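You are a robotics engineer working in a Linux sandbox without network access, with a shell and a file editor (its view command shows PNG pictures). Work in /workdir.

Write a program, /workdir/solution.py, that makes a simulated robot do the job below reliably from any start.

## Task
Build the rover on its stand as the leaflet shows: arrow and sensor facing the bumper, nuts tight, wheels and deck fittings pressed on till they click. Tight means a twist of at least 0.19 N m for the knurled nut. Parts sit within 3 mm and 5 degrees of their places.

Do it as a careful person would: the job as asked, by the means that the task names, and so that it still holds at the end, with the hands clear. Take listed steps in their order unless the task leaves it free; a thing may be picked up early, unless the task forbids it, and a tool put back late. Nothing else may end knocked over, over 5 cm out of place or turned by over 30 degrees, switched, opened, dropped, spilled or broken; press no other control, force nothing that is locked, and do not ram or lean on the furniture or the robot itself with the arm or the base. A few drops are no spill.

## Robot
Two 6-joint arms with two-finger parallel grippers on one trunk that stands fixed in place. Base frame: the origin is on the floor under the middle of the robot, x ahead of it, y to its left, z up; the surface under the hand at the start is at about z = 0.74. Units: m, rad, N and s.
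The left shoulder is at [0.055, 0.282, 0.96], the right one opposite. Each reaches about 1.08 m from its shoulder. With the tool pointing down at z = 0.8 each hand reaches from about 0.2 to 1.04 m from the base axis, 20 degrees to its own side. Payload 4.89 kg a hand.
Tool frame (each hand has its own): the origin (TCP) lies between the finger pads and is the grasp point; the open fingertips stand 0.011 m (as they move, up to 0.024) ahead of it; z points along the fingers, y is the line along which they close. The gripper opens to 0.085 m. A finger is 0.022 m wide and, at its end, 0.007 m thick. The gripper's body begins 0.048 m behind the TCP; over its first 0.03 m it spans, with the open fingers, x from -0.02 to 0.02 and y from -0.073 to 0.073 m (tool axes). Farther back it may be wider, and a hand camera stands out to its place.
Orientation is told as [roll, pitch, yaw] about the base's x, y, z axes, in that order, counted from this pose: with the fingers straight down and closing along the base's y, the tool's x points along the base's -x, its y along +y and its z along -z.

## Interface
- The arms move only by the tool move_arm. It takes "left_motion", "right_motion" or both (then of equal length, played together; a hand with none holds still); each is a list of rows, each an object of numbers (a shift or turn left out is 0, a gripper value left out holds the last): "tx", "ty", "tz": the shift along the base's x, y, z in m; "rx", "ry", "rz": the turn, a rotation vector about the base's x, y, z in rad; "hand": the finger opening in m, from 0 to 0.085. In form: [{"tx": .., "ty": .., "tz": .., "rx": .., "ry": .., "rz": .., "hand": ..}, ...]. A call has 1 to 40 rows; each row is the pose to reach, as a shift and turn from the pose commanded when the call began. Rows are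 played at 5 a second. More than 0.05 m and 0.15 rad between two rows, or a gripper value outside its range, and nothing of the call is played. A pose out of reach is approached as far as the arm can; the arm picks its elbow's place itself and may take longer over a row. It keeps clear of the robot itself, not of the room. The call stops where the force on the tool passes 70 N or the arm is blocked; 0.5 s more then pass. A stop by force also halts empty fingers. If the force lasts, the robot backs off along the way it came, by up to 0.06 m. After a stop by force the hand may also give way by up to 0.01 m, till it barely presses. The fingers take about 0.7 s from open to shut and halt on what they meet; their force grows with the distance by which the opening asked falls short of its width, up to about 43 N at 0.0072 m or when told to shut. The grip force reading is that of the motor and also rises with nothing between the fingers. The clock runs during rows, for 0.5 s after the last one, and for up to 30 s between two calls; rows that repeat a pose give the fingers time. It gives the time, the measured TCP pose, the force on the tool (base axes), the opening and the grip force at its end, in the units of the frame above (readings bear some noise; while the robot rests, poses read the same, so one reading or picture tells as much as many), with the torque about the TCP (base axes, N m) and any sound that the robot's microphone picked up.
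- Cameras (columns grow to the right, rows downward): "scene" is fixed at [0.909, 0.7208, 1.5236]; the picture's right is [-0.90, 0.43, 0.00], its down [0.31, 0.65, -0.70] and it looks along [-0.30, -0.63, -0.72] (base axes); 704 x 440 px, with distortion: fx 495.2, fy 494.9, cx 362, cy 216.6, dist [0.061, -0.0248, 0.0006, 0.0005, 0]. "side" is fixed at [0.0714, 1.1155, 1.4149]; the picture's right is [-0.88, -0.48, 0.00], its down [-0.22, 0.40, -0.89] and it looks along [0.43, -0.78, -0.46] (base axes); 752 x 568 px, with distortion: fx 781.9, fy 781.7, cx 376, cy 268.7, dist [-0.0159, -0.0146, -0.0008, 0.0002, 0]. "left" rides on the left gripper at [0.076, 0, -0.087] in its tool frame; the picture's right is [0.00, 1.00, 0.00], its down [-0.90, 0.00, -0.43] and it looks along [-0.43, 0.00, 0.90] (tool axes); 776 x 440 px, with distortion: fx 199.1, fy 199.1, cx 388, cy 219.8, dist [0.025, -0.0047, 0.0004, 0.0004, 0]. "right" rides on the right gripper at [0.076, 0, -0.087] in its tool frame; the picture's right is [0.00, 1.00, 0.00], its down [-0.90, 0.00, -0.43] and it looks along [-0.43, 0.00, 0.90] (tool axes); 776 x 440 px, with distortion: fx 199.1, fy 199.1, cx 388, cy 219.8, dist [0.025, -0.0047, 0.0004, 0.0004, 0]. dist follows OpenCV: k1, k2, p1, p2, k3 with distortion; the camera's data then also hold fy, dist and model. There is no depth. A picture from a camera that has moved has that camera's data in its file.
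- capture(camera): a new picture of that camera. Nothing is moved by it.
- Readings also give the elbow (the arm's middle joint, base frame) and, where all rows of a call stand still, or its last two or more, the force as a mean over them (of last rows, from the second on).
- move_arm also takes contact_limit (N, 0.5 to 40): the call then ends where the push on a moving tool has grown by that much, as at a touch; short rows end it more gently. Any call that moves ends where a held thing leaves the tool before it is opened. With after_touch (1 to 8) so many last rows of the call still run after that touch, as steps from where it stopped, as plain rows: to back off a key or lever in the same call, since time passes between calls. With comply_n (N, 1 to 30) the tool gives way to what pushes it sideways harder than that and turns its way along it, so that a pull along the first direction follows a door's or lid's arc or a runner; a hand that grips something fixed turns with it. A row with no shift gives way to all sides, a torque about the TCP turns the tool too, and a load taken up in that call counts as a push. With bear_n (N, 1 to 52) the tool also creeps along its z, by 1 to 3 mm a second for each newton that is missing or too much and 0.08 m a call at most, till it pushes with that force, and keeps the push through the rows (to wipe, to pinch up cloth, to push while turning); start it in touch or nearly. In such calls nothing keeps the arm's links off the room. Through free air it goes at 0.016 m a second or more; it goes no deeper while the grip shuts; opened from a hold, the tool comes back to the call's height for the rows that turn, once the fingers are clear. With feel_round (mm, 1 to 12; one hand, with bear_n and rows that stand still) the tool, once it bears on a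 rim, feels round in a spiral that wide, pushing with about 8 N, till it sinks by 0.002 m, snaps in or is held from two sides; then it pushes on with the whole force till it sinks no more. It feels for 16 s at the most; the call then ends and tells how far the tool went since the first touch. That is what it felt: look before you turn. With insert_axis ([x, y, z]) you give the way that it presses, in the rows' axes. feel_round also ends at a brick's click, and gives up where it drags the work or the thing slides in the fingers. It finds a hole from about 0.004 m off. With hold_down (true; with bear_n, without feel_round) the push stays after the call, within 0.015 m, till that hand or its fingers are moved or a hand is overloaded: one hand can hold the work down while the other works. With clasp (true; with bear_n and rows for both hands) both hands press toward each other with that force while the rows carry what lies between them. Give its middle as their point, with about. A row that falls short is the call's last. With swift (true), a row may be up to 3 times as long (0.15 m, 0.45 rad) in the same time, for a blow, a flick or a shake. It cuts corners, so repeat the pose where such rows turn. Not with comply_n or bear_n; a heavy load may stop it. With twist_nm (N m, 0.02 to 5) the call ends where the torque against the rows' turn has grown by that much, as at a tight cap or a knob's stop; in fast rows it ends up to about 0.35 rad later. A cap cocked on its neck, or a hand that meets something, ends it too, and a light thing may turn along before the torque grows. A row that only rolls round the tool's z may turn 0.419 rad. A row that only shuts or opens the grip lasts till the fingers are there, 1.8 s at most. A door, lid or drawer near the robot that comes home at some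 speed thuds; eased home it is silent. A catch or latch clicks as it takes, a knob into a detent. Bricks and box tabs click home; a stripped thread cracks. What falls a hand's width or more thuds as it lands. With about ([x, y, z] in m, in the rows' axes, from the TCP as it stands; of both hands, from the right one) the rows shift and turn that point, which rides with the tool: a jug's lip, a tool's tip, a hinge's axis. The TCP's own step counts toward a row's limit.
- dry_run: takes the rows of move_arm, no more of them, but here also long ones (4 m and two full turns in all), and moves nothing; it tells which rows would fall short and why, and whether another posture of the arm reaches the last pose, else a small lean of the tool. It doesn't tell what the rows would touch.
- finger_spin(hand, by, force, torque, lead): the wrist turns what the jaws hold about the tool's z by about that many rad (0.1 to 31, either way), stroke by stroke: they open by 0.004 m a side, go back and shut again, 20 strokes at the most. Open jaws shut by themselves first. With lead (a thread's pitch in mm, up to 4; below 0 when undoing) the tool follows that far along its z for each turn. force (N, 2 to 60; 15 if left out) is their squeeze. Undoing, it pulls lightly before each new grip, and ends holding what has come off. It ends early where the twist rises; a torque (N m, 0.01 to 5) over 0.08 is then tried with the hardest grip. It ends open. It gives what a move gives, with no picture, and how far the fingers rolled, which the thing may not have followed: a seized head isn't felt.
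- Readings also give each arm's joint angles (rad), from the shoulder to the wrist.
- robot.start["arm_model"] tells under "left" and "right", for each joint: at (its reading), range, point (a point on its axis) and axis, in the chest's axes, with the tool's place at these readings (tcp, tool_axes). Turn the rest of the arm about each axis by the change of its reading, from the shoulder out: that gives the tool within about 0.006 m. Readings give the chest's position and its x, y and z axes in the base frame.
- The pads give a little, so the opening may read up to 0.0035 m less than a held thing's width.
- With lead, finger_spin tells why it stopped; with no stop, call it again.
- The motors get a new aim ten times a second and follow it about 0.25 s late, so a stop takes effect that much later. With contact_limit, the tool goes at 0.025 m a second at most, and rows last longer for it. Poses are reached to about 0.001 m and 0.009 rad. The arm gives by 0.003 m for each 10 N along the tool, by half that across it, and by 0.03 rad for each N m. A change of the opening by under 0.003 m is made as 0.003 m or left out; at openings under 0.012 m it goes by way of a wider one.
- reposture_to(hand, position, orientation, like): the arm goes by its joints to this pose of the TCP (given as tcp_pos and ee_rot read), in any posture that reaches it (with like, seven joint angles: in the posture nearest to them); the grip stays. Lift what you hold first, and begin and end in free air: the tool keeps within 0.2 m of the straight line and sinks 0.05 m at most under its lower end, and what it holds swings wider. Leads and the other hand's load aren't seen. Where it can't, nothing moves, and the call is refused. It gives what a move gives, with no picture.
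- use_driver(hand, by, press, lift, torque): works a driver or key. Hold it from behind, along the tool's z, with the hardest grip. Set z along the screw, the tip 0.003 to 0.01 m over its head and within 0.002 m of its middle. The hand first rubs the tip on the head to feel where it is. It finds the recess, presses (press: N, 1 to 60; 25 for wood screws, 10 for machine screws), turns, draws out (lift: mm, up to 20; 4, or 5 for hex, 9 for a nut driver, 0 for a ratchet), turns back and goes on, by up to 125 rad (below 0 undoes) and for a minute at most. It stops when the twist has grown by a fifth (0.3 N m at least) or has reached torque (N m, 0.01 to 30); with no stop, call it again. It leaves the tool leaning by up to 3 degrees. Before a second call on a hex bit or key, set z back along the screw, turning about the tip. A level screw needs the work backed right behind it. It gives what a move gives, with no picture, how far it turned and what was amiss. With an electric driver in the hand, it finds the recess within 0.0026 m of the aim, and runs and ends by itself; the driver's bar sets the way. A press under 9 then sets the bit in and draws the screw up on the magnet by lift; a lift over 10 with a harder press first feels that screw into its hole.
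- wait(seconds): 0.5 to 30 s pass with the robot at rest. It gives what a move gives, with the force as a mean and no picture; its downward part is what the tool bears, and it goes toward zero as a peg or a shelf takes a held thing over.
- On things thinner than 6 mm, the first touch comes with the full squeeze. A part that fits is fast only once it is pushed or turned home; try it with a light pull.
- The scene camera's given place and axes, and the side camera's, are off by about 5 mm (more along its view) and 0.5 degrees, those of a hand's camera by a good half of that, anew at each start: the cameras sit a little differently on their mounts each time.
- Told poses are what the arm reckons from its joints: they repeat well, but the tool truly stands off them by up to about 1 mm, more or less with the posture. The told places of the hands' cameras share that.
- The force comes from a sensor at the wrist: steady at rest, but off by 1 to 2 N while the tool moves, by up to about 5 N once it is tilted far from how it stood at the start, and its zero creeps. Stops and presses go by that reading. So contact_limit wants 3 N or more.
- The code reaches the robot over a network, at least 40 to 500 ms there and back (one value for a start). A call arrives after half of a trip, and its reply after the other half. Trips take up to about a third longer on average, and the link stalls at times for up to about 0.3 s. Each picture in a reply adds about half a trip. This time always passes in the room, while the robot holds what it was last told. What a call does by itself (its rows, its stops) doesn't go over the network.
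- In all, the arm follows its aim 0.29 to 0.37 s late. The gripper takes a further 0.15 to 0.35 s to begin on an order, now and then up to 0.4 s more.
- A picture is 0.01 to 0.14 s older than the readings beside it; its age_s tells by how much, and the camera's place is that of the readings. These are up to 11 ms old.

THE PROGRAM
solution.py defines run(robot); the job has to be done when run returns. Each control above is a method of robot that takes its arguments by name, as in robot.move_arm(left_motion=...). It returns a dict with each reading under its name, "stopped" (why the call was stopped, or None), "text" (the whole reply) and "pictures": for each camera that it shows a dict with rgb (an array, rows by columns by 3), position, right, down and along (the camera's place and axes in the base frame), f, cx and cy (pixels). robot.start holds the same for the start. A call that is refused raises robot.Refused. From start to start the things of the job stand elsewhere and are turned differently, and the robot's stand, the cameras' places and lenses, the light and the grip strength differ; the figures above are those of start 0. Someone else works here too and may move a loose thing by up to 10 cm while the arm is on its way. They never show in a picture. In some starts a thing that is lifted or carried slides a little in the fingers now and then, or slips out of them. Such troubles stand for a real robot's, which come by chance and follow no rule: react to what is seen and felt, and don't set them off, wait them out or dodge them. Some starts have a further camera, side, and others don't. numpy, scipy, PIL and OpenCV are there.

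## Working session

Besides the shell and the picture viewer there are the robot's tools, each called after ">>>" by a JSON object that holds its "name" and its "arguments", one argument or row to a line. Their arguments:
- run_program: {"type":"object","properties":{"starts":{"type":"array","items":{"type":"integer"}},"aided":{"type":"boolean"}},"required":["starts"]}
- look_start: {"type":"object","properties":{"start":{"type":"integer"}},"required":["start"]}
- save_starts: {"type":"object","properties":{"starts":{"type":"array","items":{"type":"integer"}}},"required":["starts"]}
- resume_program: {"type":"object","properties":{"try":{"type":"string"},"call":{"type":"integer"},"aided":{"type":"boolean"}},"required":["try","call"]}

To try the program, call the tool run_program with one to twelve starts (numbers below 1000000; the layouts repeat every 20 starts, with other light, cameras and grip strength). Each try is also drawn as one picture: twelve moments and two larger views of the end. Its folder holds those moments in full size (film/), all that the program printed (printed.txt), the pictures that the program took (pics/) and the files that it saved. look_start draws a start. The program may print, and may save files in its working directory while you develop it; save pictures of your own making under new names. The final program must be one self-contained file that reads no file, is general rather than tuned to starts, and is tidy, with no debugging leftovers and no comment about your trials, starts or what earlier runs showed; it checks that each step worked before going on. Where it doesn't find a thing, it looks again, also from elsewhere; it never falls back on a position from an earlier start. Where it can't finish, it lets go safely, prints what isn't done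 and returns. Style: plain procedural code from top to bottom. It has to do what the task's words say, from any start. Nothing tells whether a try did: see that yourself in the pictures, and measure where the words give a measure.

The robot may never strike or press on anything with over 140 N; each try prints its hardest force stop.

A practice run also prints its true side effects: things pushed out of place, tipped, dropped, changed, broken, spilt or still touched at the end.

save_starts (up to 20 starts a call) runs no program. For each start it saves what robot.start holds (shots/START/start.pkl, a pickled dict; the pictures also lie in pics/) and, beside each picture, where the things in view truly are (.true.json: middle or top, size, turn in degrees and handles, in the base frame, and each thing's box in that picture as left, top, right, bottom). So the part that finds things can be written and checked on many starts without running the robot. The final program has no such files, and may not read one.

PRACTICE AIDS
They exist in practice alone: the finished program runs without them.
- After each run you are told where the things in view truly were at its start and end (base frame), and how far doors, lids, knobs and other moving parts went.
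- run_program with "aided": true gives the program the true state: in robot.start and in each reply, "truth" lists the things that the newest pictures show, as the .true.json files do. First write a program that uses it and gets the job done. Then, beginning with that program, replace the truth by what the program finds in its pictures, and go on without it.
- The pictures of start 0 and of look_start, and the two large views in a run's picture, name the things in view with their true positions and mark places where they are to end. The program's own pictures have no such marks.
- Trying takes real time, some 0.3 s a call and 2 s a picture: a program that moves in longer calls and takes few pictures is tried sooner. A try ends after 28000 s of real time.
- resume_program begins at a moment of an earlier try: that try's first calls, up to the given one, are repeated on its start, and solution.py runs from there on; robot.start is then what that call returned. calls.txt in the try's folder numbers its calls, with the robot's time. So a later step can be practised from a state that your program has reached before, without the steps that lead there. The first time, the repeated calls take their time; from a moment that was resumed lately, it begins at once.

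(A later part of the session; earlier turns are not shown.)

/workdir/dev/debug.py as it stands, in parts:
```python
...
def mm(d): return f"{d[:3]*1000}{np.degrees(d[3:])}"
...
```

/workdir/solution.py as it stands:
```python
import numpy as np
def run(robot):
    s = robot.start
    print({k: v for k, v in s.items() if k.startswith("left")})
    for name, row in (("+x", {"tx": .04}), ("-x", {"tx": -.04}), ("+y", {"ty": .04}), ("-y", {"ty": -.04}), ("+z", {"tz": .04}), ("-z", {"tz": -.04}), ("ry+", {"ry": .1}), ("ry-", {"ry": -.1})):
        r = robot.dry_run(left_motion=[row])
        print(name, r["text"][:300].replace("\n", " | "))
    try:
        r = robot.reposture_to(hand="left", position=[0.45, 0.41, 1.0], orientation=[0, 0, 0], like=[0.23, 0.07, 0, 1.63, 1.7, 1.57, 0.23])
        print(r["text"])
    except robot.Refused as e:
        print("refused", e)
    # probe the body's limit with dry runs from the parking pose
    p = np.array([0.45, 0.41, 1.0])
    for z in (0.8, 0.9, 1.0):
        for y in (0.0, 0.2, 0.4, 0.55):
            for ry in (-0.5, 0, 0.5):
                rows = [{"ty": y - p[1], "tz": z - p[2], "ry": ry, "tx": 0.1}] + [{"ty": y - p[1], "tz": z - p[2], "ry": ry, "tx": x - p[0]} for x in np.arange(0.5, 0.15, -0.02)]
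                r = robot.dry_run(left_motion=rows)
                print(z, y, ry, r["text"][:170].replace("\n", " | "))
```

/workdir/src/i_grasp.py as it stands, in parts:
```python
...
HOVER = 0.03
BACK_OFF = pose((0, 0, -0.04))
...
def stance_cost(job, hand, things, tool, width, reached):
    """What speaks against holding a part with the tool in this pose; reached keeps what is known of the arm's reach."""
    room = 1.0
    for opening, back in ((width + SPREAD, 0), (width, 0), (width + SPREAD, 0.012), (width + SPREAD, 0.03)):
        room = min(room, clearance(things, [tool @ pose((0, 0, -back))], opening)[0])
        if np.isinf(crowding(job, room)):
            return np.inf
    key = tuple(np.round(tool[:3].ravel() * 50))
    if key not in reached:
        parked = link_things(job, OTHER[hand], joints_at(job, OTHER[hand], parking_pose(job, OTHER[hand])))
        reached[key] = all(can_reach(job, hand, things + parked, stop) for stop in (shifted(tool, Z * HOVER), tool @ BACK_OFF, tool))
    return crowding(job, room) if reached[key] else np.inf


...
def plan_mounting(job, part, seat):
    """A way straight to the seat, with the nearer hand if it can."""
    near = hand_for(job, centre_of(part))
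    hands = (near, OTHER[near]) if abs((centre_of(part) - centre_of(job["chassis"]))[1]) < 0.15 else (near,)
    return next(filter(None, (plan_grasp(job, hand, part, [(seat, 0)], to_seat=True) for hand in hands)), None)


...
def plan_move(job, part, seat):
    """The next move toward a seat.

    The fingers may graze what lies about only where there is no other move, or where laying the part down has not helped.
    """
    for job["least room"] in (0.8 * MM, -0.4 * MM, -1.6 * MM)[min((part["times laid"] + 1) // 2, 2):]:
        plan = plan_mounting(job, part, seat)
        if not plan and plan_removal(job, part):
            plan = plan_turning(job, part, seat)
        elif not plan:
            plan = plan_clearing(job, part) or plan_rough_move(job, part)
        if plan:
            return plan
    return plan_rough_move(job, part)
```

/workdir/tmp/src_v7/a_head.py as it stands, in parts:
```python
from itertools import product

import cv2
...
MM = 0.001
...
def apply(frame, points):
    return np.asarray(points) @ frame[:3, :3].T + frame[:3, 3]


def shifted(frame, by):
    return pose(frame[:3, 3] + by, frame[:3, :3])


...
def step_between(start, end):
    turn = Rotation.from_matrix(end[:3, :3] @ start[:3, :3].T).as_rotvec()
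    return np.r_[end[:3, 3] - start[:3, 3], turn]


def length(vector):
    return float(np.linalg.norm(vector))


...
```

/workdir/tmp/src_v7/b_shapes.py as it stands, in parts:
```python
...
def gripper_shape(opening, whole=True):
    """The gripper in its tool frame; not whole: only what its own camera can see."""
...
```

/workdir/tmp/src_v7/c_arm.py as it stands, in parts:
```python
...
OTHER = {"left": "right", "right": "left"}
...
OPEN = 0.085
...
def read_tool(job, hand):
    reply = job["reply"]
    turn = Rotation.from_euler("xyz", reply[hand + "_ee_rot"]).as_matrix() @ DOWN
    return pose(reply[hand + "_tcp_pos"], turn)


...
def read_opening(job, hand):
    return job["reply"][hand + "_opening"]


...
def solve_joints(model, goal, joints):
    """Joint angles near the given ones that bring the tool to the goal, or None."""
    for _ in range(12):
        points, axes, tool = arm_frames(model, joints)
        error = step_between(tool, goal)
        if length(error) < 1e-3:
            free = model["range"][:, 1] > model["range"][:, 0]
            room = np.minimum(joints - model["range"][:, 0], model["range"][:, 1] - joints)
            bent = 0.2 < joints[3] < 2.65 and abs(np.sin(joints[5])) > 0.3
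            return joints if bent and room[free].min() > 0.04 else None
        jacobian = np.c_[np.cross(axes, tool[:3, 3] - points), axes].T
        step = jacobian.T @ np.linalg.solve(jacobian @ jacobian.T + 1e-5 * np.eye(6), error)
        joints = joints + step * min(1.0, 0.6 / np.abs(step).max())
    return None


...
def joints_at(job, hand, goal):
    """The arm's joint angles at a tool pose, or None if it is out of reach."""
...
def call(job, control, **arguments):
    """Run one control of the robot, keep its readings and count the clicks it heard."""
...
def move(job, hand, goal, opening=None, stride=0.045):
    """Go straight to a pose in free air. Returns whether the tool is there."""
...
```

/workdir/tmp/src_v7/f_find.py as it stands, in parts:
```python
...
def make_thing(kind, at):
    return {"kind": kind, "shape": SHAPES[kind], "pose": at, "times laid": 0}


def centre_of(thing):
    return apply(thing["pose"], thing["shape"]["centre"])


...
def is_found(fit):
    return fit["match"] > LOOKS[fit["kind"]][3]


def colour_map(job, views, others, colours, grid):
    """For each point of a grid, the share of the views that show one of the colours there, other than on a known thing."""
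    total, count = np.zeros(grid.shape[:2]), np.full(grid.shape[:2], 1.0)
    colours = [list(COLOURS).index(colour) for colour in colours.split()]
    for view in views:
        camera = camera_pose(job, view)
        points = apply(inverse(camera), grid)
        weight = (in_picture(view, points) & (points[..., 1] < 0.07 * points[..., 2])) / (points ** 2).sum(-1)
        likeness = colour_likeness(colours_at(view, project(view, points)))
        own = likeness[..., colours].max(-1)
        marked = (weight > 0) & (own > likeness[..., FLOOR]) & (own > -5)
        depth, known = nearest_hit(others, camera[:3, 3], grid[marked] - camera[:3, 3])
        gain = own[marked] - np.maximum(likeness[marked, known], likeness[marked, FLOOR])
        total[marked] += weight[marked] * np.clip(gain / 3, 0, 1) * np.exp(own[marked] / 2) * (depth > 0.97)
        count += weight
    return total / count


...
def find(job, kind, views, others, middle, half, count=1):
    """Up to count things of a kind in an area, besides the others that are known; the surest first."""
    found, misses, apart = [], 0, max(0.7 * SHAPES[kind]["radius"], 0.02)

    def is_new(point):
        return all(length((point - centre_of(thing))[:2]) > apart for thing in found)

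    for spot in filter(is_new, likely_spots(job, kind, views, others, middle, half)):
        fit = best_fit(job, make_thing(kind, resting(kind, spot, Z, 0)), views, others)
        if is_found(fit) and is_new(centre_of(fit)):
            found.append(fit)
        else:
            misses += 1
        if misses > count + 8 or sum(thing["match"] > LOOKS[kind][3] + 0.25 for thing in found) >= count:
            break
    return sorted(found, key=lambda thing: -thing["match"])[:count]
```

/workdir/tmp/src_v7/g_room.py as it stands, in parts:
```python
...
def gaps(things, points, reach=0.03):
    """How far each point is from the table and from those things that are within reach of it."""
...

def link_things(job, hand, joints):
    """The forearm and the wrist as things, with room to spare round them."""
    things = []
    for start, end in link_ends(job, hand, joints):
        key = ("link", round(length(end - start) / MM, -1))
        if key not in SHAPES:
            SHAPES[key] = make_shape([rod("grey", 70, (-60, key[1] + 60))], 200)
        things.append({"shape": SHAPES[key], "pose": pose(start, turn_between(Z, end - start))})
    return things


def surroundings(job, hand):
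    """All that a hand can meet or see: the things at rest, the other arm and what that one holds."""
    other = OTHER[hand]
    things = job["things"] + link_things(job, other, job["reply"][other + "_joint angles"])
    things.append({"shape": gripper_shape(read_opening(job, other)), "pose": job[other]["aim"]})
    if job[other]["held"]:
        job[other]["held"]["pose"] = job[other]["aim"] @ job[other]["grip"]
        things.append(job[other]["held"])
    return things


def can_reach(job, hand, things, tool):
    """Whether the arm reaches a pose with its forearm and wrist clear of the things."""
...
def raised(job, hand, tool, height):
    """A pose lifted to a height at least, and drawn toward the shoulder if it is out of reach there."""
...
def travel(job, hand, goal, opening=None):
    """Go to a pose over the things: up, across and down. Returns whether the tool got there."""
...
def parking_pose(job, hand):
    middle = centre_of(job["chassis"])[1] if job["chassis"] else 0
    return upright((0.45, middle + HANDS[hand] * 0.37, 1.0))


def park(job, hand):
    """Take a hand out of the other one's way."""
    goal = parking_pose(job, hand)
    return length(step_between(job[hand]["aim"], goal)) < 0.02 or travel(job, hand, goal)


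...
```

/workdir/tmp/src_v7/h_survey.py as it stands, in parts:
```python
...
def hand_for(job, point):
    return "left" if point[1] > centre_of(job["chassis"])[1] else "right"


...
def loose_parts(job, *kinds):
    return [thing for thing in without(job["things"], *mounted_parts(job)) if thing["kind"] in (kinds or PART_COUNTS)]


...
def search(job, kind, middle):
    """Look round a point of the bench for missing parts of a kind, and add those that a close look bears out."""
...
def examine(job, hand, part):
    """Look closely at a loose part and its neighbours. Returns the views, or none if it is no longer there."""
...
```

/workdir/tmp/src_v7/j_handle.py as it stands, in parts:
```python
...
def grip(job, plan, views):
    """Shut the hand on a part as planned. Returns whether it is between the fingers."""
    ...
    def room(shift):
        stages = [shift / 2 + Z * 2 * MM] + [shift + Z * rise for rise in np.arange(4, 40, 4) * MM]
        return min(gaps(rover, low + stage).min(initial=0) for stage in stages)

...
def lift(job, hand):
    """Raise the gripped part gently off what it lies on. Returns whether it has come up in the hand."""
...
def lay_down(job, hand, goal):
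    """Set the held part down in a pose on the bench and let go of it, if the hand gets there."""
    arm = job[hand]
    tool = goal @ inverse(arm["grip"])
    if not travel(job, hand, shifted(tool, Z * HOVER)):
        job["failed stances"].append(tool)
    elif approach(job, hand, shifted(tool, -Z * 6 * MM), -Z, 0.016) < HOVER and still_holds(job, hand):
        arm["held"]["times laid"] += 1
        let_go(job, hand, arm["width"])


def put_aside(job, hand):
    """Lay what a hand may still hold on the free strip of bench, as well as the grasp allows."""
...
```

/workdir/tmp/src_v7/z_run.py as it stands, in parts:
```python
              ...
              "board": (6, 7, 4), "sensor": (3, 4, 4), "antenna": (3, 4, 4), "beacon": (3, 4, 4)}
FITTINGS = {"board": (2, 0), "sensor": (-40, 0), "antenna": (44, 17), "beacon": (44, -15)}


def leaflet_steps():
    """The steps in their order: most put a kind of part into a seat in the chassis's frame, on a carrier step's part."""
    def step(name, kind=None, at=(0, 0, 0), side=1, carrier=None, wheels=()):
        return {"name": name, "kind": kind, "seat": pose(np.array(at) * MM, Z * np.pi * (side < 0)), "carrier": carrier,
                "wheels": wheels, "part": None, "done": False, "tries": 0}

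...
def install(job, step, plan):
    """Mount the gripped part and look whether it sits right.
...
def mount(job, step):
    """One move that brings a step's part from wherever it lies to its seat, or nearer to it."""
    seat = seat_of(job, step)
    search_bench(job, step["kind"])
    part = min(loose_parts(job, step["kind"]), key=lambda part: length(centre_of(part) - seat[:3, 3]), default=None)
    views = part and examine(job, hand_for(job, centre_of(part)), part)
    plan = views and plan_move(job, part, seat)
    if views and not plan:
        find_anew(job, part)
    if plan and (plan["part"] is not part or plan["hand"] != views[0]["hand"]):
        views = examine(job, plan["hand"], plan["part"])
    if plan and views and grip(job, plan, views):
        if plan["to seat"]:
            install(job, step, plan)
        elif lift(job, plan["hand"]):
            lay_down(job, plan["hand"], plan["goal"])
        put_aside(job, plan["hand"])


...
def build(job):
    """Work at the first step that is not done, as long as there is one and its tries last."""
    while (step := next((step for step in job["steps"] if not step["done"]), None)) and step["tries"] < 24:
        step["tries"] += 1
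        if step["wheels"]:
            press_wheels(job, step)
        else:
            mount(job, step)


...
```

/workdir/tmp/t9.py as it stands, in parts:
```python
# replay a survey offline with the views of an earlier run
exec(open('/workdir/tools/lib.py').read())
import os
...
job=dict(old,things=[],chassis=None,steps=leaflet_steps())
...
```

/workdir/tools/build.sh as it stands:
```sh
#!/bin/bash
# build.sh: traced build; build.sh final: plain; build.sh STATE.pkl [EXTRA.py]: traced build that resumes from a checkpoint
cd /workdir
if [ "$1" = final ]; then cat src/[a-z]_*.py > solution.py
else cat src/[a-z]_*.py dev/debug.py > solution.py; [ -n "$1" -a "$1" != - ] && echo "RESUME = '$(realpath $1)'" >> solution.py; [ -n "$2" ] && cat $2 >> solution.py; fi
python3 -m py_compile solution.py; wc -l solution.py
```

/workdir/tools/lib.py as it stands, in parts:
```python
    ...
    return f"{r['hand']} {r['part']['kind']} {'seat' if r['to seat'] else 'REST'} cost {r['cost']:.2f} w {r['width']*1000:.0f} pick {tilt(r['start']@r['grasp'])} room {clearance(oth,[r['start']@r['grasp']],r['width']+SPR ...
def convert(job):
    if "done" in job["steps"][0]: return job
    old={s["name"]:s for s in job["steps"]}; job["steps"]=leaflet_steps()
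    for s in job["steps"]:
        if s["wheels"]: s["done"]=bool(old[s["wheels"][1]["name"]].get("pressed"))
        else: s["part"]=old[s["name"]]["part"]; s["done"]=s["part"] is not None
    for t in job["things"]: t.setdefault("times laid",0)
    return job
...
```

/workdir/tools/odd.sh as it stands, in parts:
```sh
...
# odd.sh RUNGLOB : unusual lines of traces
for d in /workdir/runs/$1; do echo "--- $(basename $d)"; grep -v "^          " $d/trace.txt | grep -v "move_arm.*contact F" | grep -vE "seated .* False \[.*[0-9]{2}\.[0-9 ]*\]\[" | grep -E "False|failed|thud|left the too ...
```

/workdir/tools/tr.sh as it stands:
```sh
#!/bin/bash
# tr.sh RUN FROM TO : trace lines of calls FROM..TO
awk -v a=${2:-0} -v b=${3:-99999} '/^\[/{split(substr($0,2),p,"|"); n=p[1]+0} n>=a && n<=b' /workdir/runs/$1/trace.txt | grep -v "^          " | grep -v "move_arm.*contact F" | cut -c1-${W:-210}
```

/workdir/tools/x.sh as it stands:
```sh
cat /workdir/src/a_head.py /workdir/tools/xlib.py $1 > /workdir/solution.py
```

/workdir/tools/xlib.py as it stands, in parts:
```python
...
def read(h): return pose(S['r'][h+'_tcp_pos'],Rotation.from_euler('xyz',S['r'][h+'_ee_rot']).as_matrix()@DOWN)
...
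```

```bash
cd /workdir && export OMP_NUM_THREADS=1 OPENBLAS_NUM_THREADS=1 && grep -n "park(" src/*.py | grep -v "^.*:    *park(" ; python3 - <<'E'
def sub(p, a, b):
    s=open(p).read(); assert s.count(a)==1,(p,a,s.count(a)); open(p,'w').write(s.replace(a,b))
sub('src/c_arm.py','''            bent = 0.2 < joints[3] < 2.65 and abs(np.sin(joints[5])) > 0.3
            return joints if bent and room[free].min() > 0.04 else None
''','''            at_ease = joints[1] > -0.5 and 0.2 < joints[3] < 2.65 and abs(np.sin(joints[5])) > 0.3
            return joints if at_ease and room[free].min() > 0.04 else None
''')
sub('src/c_arm.py','''    """Joint angles near the given ones that bring the tool to the goal, or None."""''',
 '''    """Joint angles near the given ones that bring the tool to the goal, with the arm not folded or stretched far; or None."""''')
sub('src/g_room.py','''def link_things(job, hand, joints):
    """The forearm and the wrist as things, with room to spare round them."""
    things = []
''','''def arm_things(job, hand, joints, tool, opening):
    """The gripper, the wrist and the forearm as things, with room to spare round the links."""
    things = [{"shape": gripper_shape(opening), "pose": tool}]
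''')
sub('src/g_room.py','''    things = job["things"] + link_things(job, other, job["reply"][other + "_joint angles"])
    things.append({"shape": gripper_shape(read_opening(job, other)), "pose": job[other]["aim"]})
''','''    joints = job["reply"][other + "_joint angles"]
    things = job["things"] + arm_things(job, other, joints, job[other]["aim"], read_opening(job, other))
''')
sub('src/g_room.py','''def park(job, hand):
    """Take a hand out of the other one's way."""
    goal = parking_pose(job, hand)
    return length(step_between(job[hand]["aim"], goal)) < 0.02 or travel(job, hand, goal)
''','''def parked_arm(job, hand):
    tool = parking_pose(job, hand)
    return arm_things(job, hand, joints_at(job, hand, tool), tool, OPEN)


def park(job, hand):
    """Take a hand out of the other one's way. An arm that is caught at the robot's body goes there by its joints."""
    arm, goal = job[hand], parking_pose(job, hand)
    if length(step_between(arm["aim"], goal)) < 0.02 or travel(job, hand, goal):
        return
    if "robot's body" in job["reply"]["text"] and move(job, hand, raised(job, hand, arm["aim"], goal[2, 3])):
        call(job, "reposture_to", hand=hand, position=goal[:3, 3].tolist(), orientation=[0, 0, 0], like=arm["model"]["at"].tolist())
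        arm["aim"] = read_tool(job, hand)
''')
sub('src/i_grasp.py','''        parked = link_things(job, OTHER[hand], joints_at(job, OTHER[hand], parking_pose(job, OTHER[hand])))
        reached[key] = all(can_reach(job, hand, things + parked, stop) for stop in (shifted(tool, Z * HOVER), tool @ BACK_OFF, tool))
''','''        things = things + parked_arm(job, OTHER[hand])
        reached[key] = all(can_reach(job, hand, things, stop) for stop in (shifted(tool, Z * HOVER), tool @ BACK_OFF, tool))
''')
sub('src/i_grasp.py','''    """The next move toward a seat.

    The fingers''','''    """The next move toward a seat. A part that the hand has failed to take three times is first laid down elsewhere.

    The fingers''')
sub('src/i_grasp.py','''        plan = plan_mounting(job, part, seat)
        if not plan and plan_removal''','''        plan = part["misses"] < 3 and plan_mounting(job, part, seat)
        if not plan and plan_removal''')
sub('src/f_find.py','''"pose": at, "times laid": 0}''','''"pose": at, "times laid": 0, "misses": 0}''')
sub('src/f_find.py','''def colour_map(job''','''def floats(thing, others):
    """Whether a thing would hang in the air, far from the bench and from all else that is known."""
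    return gaps(others, apply(thing["pose"], thing["shape"]["skin"]), 0.05).min() > 0.04


def colour_map(job''')
sub('src/f_find.py','''        if is_found(fit) and is_new(centre_of(fit)):''','''        if is_found(fit) and is_new(centre_of(fit)) and not floats(fit, others):''')
sub('src/j_handle.py','''        arm["held"]["times laid"] += 1
''','''        arm["held"]["times laid"] += 1
        arm["held"]["misses"] = 0
''')
sub('src/z_run.py','''    if plan and views and grip(job, plan, views):
        if plan["to seat"]:
            install(job, step, plan)
        elif lift(job, plan["hand"]):
            lay_down(job, plan["hand"], plan["goal"])
        put_aside(job, plan["hand"])
''','''    if not plan or not views:
        return
    if not grip(job, plan, views):
        plan["part"]["misses"] += 1
    elif plan["to seat"]:
        install(job, step, plan)
    elif lift(job, plan["hand"]):
        lay_down(job, plan["hand"], plan["goal"])
    put_aside(job, plan["hand"])
''')
sub('src/z_run.py','''    part = min(loose_parts(job, step["kind"]), key=lambda part: length(centre_of(part) - seat[:3, 3]), default=None)
    views = part and examine(job, hand_for(job, centre_of(part)), part)
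''','''    if not loose_parts(job, step["kind"]):
        step["tries"] += FRUITLESS_SEARCH
        return
    part = min(loose_parts(job, step["kind"]), key=lambda part: length(centre_of(part) - seat[:3, 3]))
    views = examine(job, hand_for(job, centre_of(part)), part)
''')
sub('src/z_run.py','''"beacon": (44, -15)}
''','''"beacon": (44, -15)}
# A step is given up after so many tries; a search of the whole bench in vain counts as several more.
MOST_TRIES = 24
FRUITLESS_SEARCH = 4
''')
sub('src/z_run.py','step["tries"] < 24','step["tries"] < MOST_TRIES')
for p in ('dev/debug.py','tools/lib.py'):
    sub(p,'''def convert(job):
''','''def convert(job):
    for t in job["things"]: t.setdefault("misses",0)
''')
E
cat tmp/t9.py; timeout 500 python3 tmp/t9.py 024_start370 2>&1 | tail -30
```

```text
src/g_room.py:109:def park(job, hand):
# replay a survey offline with the views of an earlier run
exec(open('/workdir/tools/lib.py').read())
import os
run=sys.argv[1]; f=sorted(glob.glob(f'/workdir/runs/{run}/state_*'))[0]; old=restore(f)
V=views(run,old,0,int(os.path.basename(f).split('_')[1])); print(len(V))
job=dict(old,things=[],chassis=None,steps=leaflet_steps())
for h in HANDS: job[h]['mount']=np.eye(4)
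it=iter(V)
def views_from(job,hand,goals,opening=OPEN): return [v for v in (next(it,None) for g in goals if g is not None) if v]
def park(job,hand): return True
t=time.time(); print(survey(job),time.time()-t)
for t in job['things']:
    o=min((x for x in old['things'] if x['kind']==t['kind']),key=lambda x:length(centre_of(x)-centre_of(t)),default=None)
    print(t['kind'],round(t.get('match',0),2),centre_of(t)*1000,o and (centre_of(t)-centre_of(o))*1000)
30
True 68.16605496406555
chassis 1.23 [597.87  40.22 775.44] [0. 0. 0.]
leaflet 1.17 [882.02  90.83 870.22] [-0.23  0.24 -0.02]
bin 0.69 [ 830.69 -546.76  781.54] [-0.05  0.09  0.04]
walls 0 [ 528.98  -73.23 1188.52] [-1.16 -0.02  1.09]
deck 1.51 [700.87 269.04 763.27] [ 371.61 -146.23 -101.48]
motor 1.08 [ 566.37 -134.83  762.31] [-0.07 -0.01  0.11]
motor 1.12 [ 651.45 -131.49  762.32] [ 0.01  0.03 -0.05]
motor 1.1 [543.66 212.47 763.26] [ 0.02 -0.01  0.01]
motor 1.2 [628.53 216.57 763.13] [ 0.01  0.01 -0.07]
wheel 1.34 [ 569.26 -234.23  777.24] [-0.07 -0.08 -0.06]
wheel 1.27 [ 655.9  -230.82  777.62] [ 0.04  0.02 -0.07]
wheel 1.22 [622.78 315.76 778.45] [ 0.    0.03 -0.11]
wheel 1.14 [538.07 311.77 778.45] [ 0.08 -0.02 -0.21]
left tray 0 [618.86 309.96 744.35] [-0.01  0.01  0.  ]
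right tray 0 [ 649.86 -225.37  748.85] [-0.01  0.03  0.  ]
antenna 1.16 [ 739.91 -277.45  794.67] [ 0.06  0.01 -0.06]
battery 1.25 [589.25 383.86 762.43] [ 0.07  0.03 -0.19]
sensor 0.73 [ 742.63 -210.    786.9 ] [ 7.93  0.73 -0.86]
board 1.22 [ 733.51 -122.16  764.84] [ 0.04 -0.   -0.05]
beacon 1.22 [ 634.58 -272.75  758.47] [ 0.03 -0.01 -0.04]
nut 1.24 [ 701.  -357.   756.3] [ 0.02  0.   -0.04]
nut 1.09 [ 788.32 -179.89  749.64] [-0.12  0.16  0.11]
```

```bash
cd /workdir && cat > dev/x_stop.py <<'E'


# ---- practice only: resume by time, stop after the step that was open
CHOICES = {525: "/workdir/runs/024_start370/state_0276_deck.pkl", 1639: "/workdir/runs/024_start375/state_0682_board.pkl"}
_run2, _build = run, build
def run(robot):
    global RESUME
    RESUME = CHOICES[min(CHOICES, key=lambda t: abs(t - robot.start["t"]))]
    _run2(robot)
def build(job):
    n = next(i for i, s in enumerate(job["steps"]) if not s["done"])
    job["steps"] = job["steps"][:n + 1]
    _build(job)
E
tools/build.sh - dev/x_stop.py
```

```text
2066 solution.py
```

>>> {"name": "resume_program", "arguments": {
  "try": "024_start370",
  "call": 276,
  "aided": true
}}

```text
start 370: the program ran to its end; ended at 631 s after 51 calls; force stops 0; side effects: none; picture: runs/026_start370/film.png
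truly, at the start (base frame, m): gear motor middle [0.544, 0.212, 0.762], turned -88.0 degrees; gear motor middle [0.629, 0.216, 0.762], turned -88.0 degrees; gear motor middle [0.566, -0.135, 0.762], turned -88.0 degrees; gear motor middle [0.651, -0.132, 0.762], turned -88.0 degrees; battery pack middle [0.59, 0.383, 0.761], turned 156.0 degrees; top deck middle [0.701, 0.269, 0.762], turned 3.0 degrees; rover wheel middle [0.538, 0.311, 0.777], turned -177.0 degrees; rover wheel middle [0.623, 0.315, 0.777], turned -177.0 degrees; rover wheel middle [0.569, -0.234, 0.777], turned 2.0 degrees; rover wheel middle [0.656, -0.231, 0.777], turned -178.0 degrees; knurled nut middle [0.789, -0.18, 0.749], turned 67.0 degrees; knurled nut middle [0.701, -0.357, 0.756], turned 14.0 degrees; controller board middle [0.734, -0.123, 0.764], turned -88.0 degrees; range sensor middle [0.735, -0.211, 0.787], turned -88.0 degrees; stub antenna middle [0.74, -0.277, 0.794], turned -88.0 degrees; signal beacon middle [0.635, -0.273, 0.758], turned 107.0 degrees
truly, at the end (base frame, m): gear motor middle [0.547, 0.079, 0.779], turned -91.0 degrees; gear motor middle [0.654, 0.079, 0.779], turned -91.0 degrees; gear motor middle [0.547, 0.002, 0.779], turned -89.0 degrees; gear motor middle [0.653, 0.001, 0.779], turned -89.0 degrees; battery pack middle [0.6, 0.04, 0.778], turned 90.0 degrees; top deck middle [0.601, 0.04, 0.796], turned -90.0 degrees; rover wheel middle [0.538, 0.311, 0.777], turned -177.0 degrees; rover wheel middle [0.623, 0.315, 0.777], turned -177.0 degrees; rover wheel middle [0.569, -0.234, 0.777], turned 2.0 degrees; rover wheel middle [0.656, -0.231, 0.777], turned -178.0 degrees; knurled nut middle [0.789, -0.18, 0.749], turned 67.0 degrees; knurled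 nut middle [0.701, -0.357, 0.756], turned 14.0 degrees; controller board middle [0.734, -0.123, 0.764], turned -88.0 degrees; range sensor middle [0.735, -0.211, 0.787], turned -88.0 degrees; stub antenna middle [0.74, -0.277, 0.794], turned -88.0 degrees; signal beacon middle [0.635, -0.273, 0.758], turned 107.0 degrees
The rover is built.
```

>>> {"name": "resume_program", "arguments": {
  "try": "024_start375",
  "call": 682,
  "aided": true
}}

```text
start 375: the program ran to its end; ended at 1788 s after 69 calls; force stops 0; side effects: none; picture: runs/027_start375/film.png
truly, at the start (base frame, m): gear motor middle [0.64, 0.241, 0.762], turned -88.0 degrees; gear motor middle [0.725, 0.245, 0.762], turned -88.0 degrees; gear motor middle [0.67, -0.091, 0.762], turned -89.0 degrees; gear motor middle [0.755, -0.091, 0.762], turned -89.0 degrees; battery pack middle [0.665, 0.464, 0.761], turned -173.0 degrees; top deck middle [0.798, 0.296, 0.762], turned 2.0 degrees; rover wheel middle [0.635, 0.34, 0.777], turned -178.0 degrees; rover wheel middle [0.72, 0.343, 0.777], turned -178.0 degrees; rover wheel middle [0.669, -0.19, 0.777], turned 0.0 degrees; rover wheel middle [0.754, -0.19, 0.777], turned 0.0 degrees; knurled nut middle [0.7, -0.255, 0.756], turned -103.0 degrees; knurled nut middle [0.623, -0.267, 0.756], turned 75.0 degrees; controller board middle [0.861, -0.019, 0.756], turned 91.0 degrees; range sensor middle [0.602, -0.067, 0.755], turned 100.0 degrees; stub antenna middle [0.838, -0.24, 0.794], turned -90.0 degrees; signal beacon middle [0.923, -0.251, 0.749], turned -165.0 degrees
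truly, at the end (base frame, m): gear motor middle [0.647, 0.128, 0.779], turned 95.0 degrees; gear motor middle [0.753, 0.128, 0.779], turned 95.0 degrees; gear motor middle [0.647, 0.052, 0.779], turned 85.0 degrees; gear motor middle [0.753, 0.052, 0.779], turned 85.0 degrees; battery pack middle [0.701, 0.09, 0.778], turned -90.0 degrees; top deck middle [0.7, 0.09, 0.796], turned -90.0 degrees; rover wheel middle [0.647, 0.16, 0.779], turned 180.0 degrees; rover wheel middle [0.754, 0.159, 0.779], turned -1.0 degrees; rover wheel middle [0.647, 0.02, 0.779], turned 0.0 degrees; rover wheel middle [0.753, 0.02, 0.779], turned 0.0 degrees; knurled nut middle [0.622, 0.09, 0.808], turned -142.0 degrees; knurled nut middle [0.778, 0.09, 0.808], turned 43.0 degrees; controller board middle [0.702, 0.09, 0.807], turned -90.0 degrees; range sensor middle [0.602, -0.067, 0.755], turned 100.0 degrees; stub antenna middle [0.838, -0.24, 0.794], turned -90.0 degrees; signal beacon middle [0.923, -0.251, 0.749], turned -165.0 degrees
The rover is built.
```

```bash
cd /workdir && W=200 tools/tr.sh 026_start370 | sed 's/np.float64//g' | head -24; echo; W=200 tools/tr.sh 027_start375 | sed 's/np.float64//g' | head -30
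```

```text
[276|525] == deck real 1s
[276|525]  search deck [637.    5.6 767.7]
[277|526]  move_arm left {} | left hand out of reach, approached as far as the arm can: row 1 (row 1: the arm would meet the robot's body; short by 0.044 m and 0.087 rad) F [1.1, -0.3, -0.7] w 0.0853
[277|526]  travel failed left [ 450.   410.4 1000. ][180.   0. 180.] at [305.3 510.2 981. ][-179.8   21.1 -179.9]
[287|540]  find deck [((1.39), array([701.6, 269.1, 762.5]))]
[293|551]  refit deck True 1.62 [701.3 268.9 766.4][ 0.2 -0.1 92.7] moved [-0.3 -0.2 -0.1]
[300|564]  refit deck True 1.58 [701.  269.  767.3][ 0.2 -0.1 92.8] moved [-0.3  0.1  0.9]
[300|564]  plan left deck seat least 0.8 cost 0.55 w 56 pick spin 93 lean 0 room [12.] place spin -0 lean 0 room [4.9] grip [-0.   0.  12.9] 8.8s
[305|585]  approach left short 0.3 off [-0.  -0.5  0.3][-0.2 -0.1 -0.1] F [0. 0. 0.]
[306|587]  pick True w 0.056
[306|587]  seated deck False [101.  228.5 -34.6][ 0.5 -0.  92.9]
[315|606]  rover True 0.69 [0.5 0.  0.1][ 0. -0.  0.] helper [-0.4  1.2 -0.2]
[315|606]  line_up True grip change [-0.4  0.3 -0.2][ 0.1 -0.2  0.2] [1.12, 1.12] w 0.056
[318|615]  approach left short 1.3 off [0.6 0.3 1.3][ 0.2 -0.2 -0.1] F [ 0.6 -0.2  1.5]
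[326|626]  refit deck True 1.35 [600.7  40.9 801.9][ 0.1  0.1 -0.1] moved [-0.4  0.2  1.3]
[326|626]  seated deck True [ 0.5  0.4 -0. ][ 0.2 -0.1 -0. ]
[327|630]  cpu {'best_fit': 5, 'plan_move': 9, 'mount': 19} total 19 real 201s

[682|1639] == board real 2659s
[689|1649]  refit board True 0.77 [517.6  25.6 759. ][  0.9 -88.9  86.5] moved [-0.4  0.3 -1.8]
[689|1649]  plan right board REST least -0.4 cost 1.48 w 49 pick spin 87 lean 44 room [4.5] place spin -45 lean 45 room [4.4] grip [-7.   0.  16.8] 41.9s
[695|1690]  approach right short 0.2 off [-0.4  0.   0.3][-0.1  0.  -0.2] F [-0.3  1.2 -0.2]
[696|1692]  pick True w 0.0499
[704|1709]  approach right short 5.0 off [0.5 0.2 5. ][ 0.1 -0.1  0. ] F [0.4 2.2 1.2]
[706|1712] == board real 2782s
[713|1721]  refit board True 1.10 [516.9  19.4 747.5][ -1.5  -2.  -45.6] moved [-0.6 -0.3 -0.7]
[713|1721]  plan right board seat least -1.6 cost 0.52 w 49 pick spin -46 lean 2 room [11.2] place spin -0 lean 0 room [5.] grip [ 0.   0.  24.7] 0.2s
[718|1731]  approach right short -0.2 off [ 0.5 -0.4 -0.2][-0.2 -0.2 -0.2] F [-0.7  0.6 -1.3]
[719|1733]  pick True w 0.0499
[719|1733]  seated board False [-185.5  -70.1  -53.2][ -1.2  -0.1 -45.5]
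[728|1748]  rover True 0.69 [0.  0.2 0.3][-0.  -0.1  0.1] helper [ 0.   0.2 -0.9]
[728|1748]  line_up True grip change [-0.2 -0.1  0.5][-0.3  2.  -0. ] [0.98, 0.98] w 0.0499
[731|1757]  approach right short 7.0 off [0.2 0.5 7. ][-0.1 -0.2  0.1] F [-0.2  0.7 -0.4]
[740|1768]  move_arm right {} | heard: snap F [0.2, 2.0, 7.5] w 0.0499
[742|1770]  press/ease True 
[750|1781]  quick board True 1.06 [701.2  89.9 801.6][ 0.  -0.2 -0.2] moved [-0.3 -0.2  2.4]
[750|1781]  seated board True [-0.8 -0.1  1.1][ 0.3 -0.1 -0.2]
[751|1787]  cpu {'plan_move': 42, 'mount': 52} total 56 real 2951s
```

```bash
cd /workdir && python3 - <<'E'
def sub(p, a, b):
    s=open(p).read(); assert s.count(a)==1,(p,a,s.count(a)); open(p,'w').write(s.replace(a,b))
sub('src/a_head.py','from itertools import product\n','''"""Build the rover on its stand, in the order of the leaflet.

The hands' cameras find the chassis and the parts by fitting models of them to the pictures. For each step a grasp is
planned that suits both the part as it lies and its seat; a part that lies badly is laid down anew on the way. Over the
seat, part and rover are measured once more. The part is then felt in, tightened or pressed home, and looked at again.
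Lengths are in m and angles in rad, unless it says mm.
"""
from itertools import product
''')
sub('src/i_grasp.py','''    for job["least room"] in (0.8 * MM, -0.4 * MM, -1.6 * MM)[min((part["times laid"] + 1) // 2, 2):]:
''','''    for room in (0.8, -0.4, -1.6)[min((part["times laid"] + 1) // 2, 2):]:
        job["least room"] = room * MM
''')
E
tools/build.sh final; python3 -m pyflakes solution.py 2>&1 | head; python3 - <<'E'
import ast,re
src=open('/workdir/solution.py').read(); t=ast.parse(src)
names=[n.name for n in t.body if isinstance(n,ast.FunctionDef)]+[x.id for n in t.body if isinstance(n,ast.Assign) for tg in n.targets for x in ast.walk(tg) if isinstance(x,ast.Name)]
used=[n.id for n in ast.walk(t) if isinstance(n,ast.Name) and isinstance(n.ctx,ast.Load)]
print('unused',[n for n in names if n not in used])
import builtins
defined=set(names)|set(dir(builtins))|{a.asname or a.name for n in t.body if isinstance(n,(ast.Import,ast.ImportFrom)) for a in n.names}
for f in t.body:
    if isinstance(f,ast.FunctionDef):
        loc={n.id for n in ast.walk(f) if isinstance(n,ast.Name) and isinstance(n.ctx,ast.Store)}|{a.arg for n in ast.walk(f) if isinstance(n,ast.arguments) for a in n.args+n.kwonlyargs+[x for x in (n.vararg,n.kwarg) if x]}|{n.name for n in ast.walk(f) if isinstance(n,(ast.FunctionDef,ast.ExceptHandler))}
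        ld={n.id for n in ast.walk(f) if isinstance(n,ast.Name) and isinstance(n.ctx,ast.Load)}
        if ld-loc-defined: print('undefined',f.name,ld-loc-defined)
        un=[x for x in loc-ld if x not in('_',f.name) and x]
        if un: print('unused local',f.name,un)
print('longest',max(map(len,src.splitlines())), sum(len(l)>130 for l in src.splitlines()))
print([l for l in src.splitlines() if re.search(r'open\(|pickle|truth|DBG|start \d|trial',l)])
E
cp solution.py tmp/final_v1.py
```

```text
1936 solution.py
python3.13: No module named pyflakes
unused ['run']
longest 140 4
['    """Improve poses by random trials that spread along and about the axes; each round keeps so many of them."""', '        trials = np.repeat(poses, tries, 0)', '        steps = job["random"].normal(size=(len(trials), 6)) * spread * 0.12 ** (number / (len(rounds) - 1))', '        centres = trials[:, :3, :3] @ shape["centre"] + trials[:, :3, 3] + steps[:, :3] @ axes.T', '        trials[:, :3, :3] = Rotation.from_rotvec(steps[:, 3:] @ axes.T).as_matrix() @ trials[:, :3, :3]', '        trials[:, :3, 3] = centres - trials[:, :3, :3] @ shape["centre"]', '        scores = colour_match(shape, trials, patches).reshape(-1, tries)', '        poses, scores = trials[np.arange(len(poses)) * tries + scores.argmax(1)], scores.max(1)']
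```

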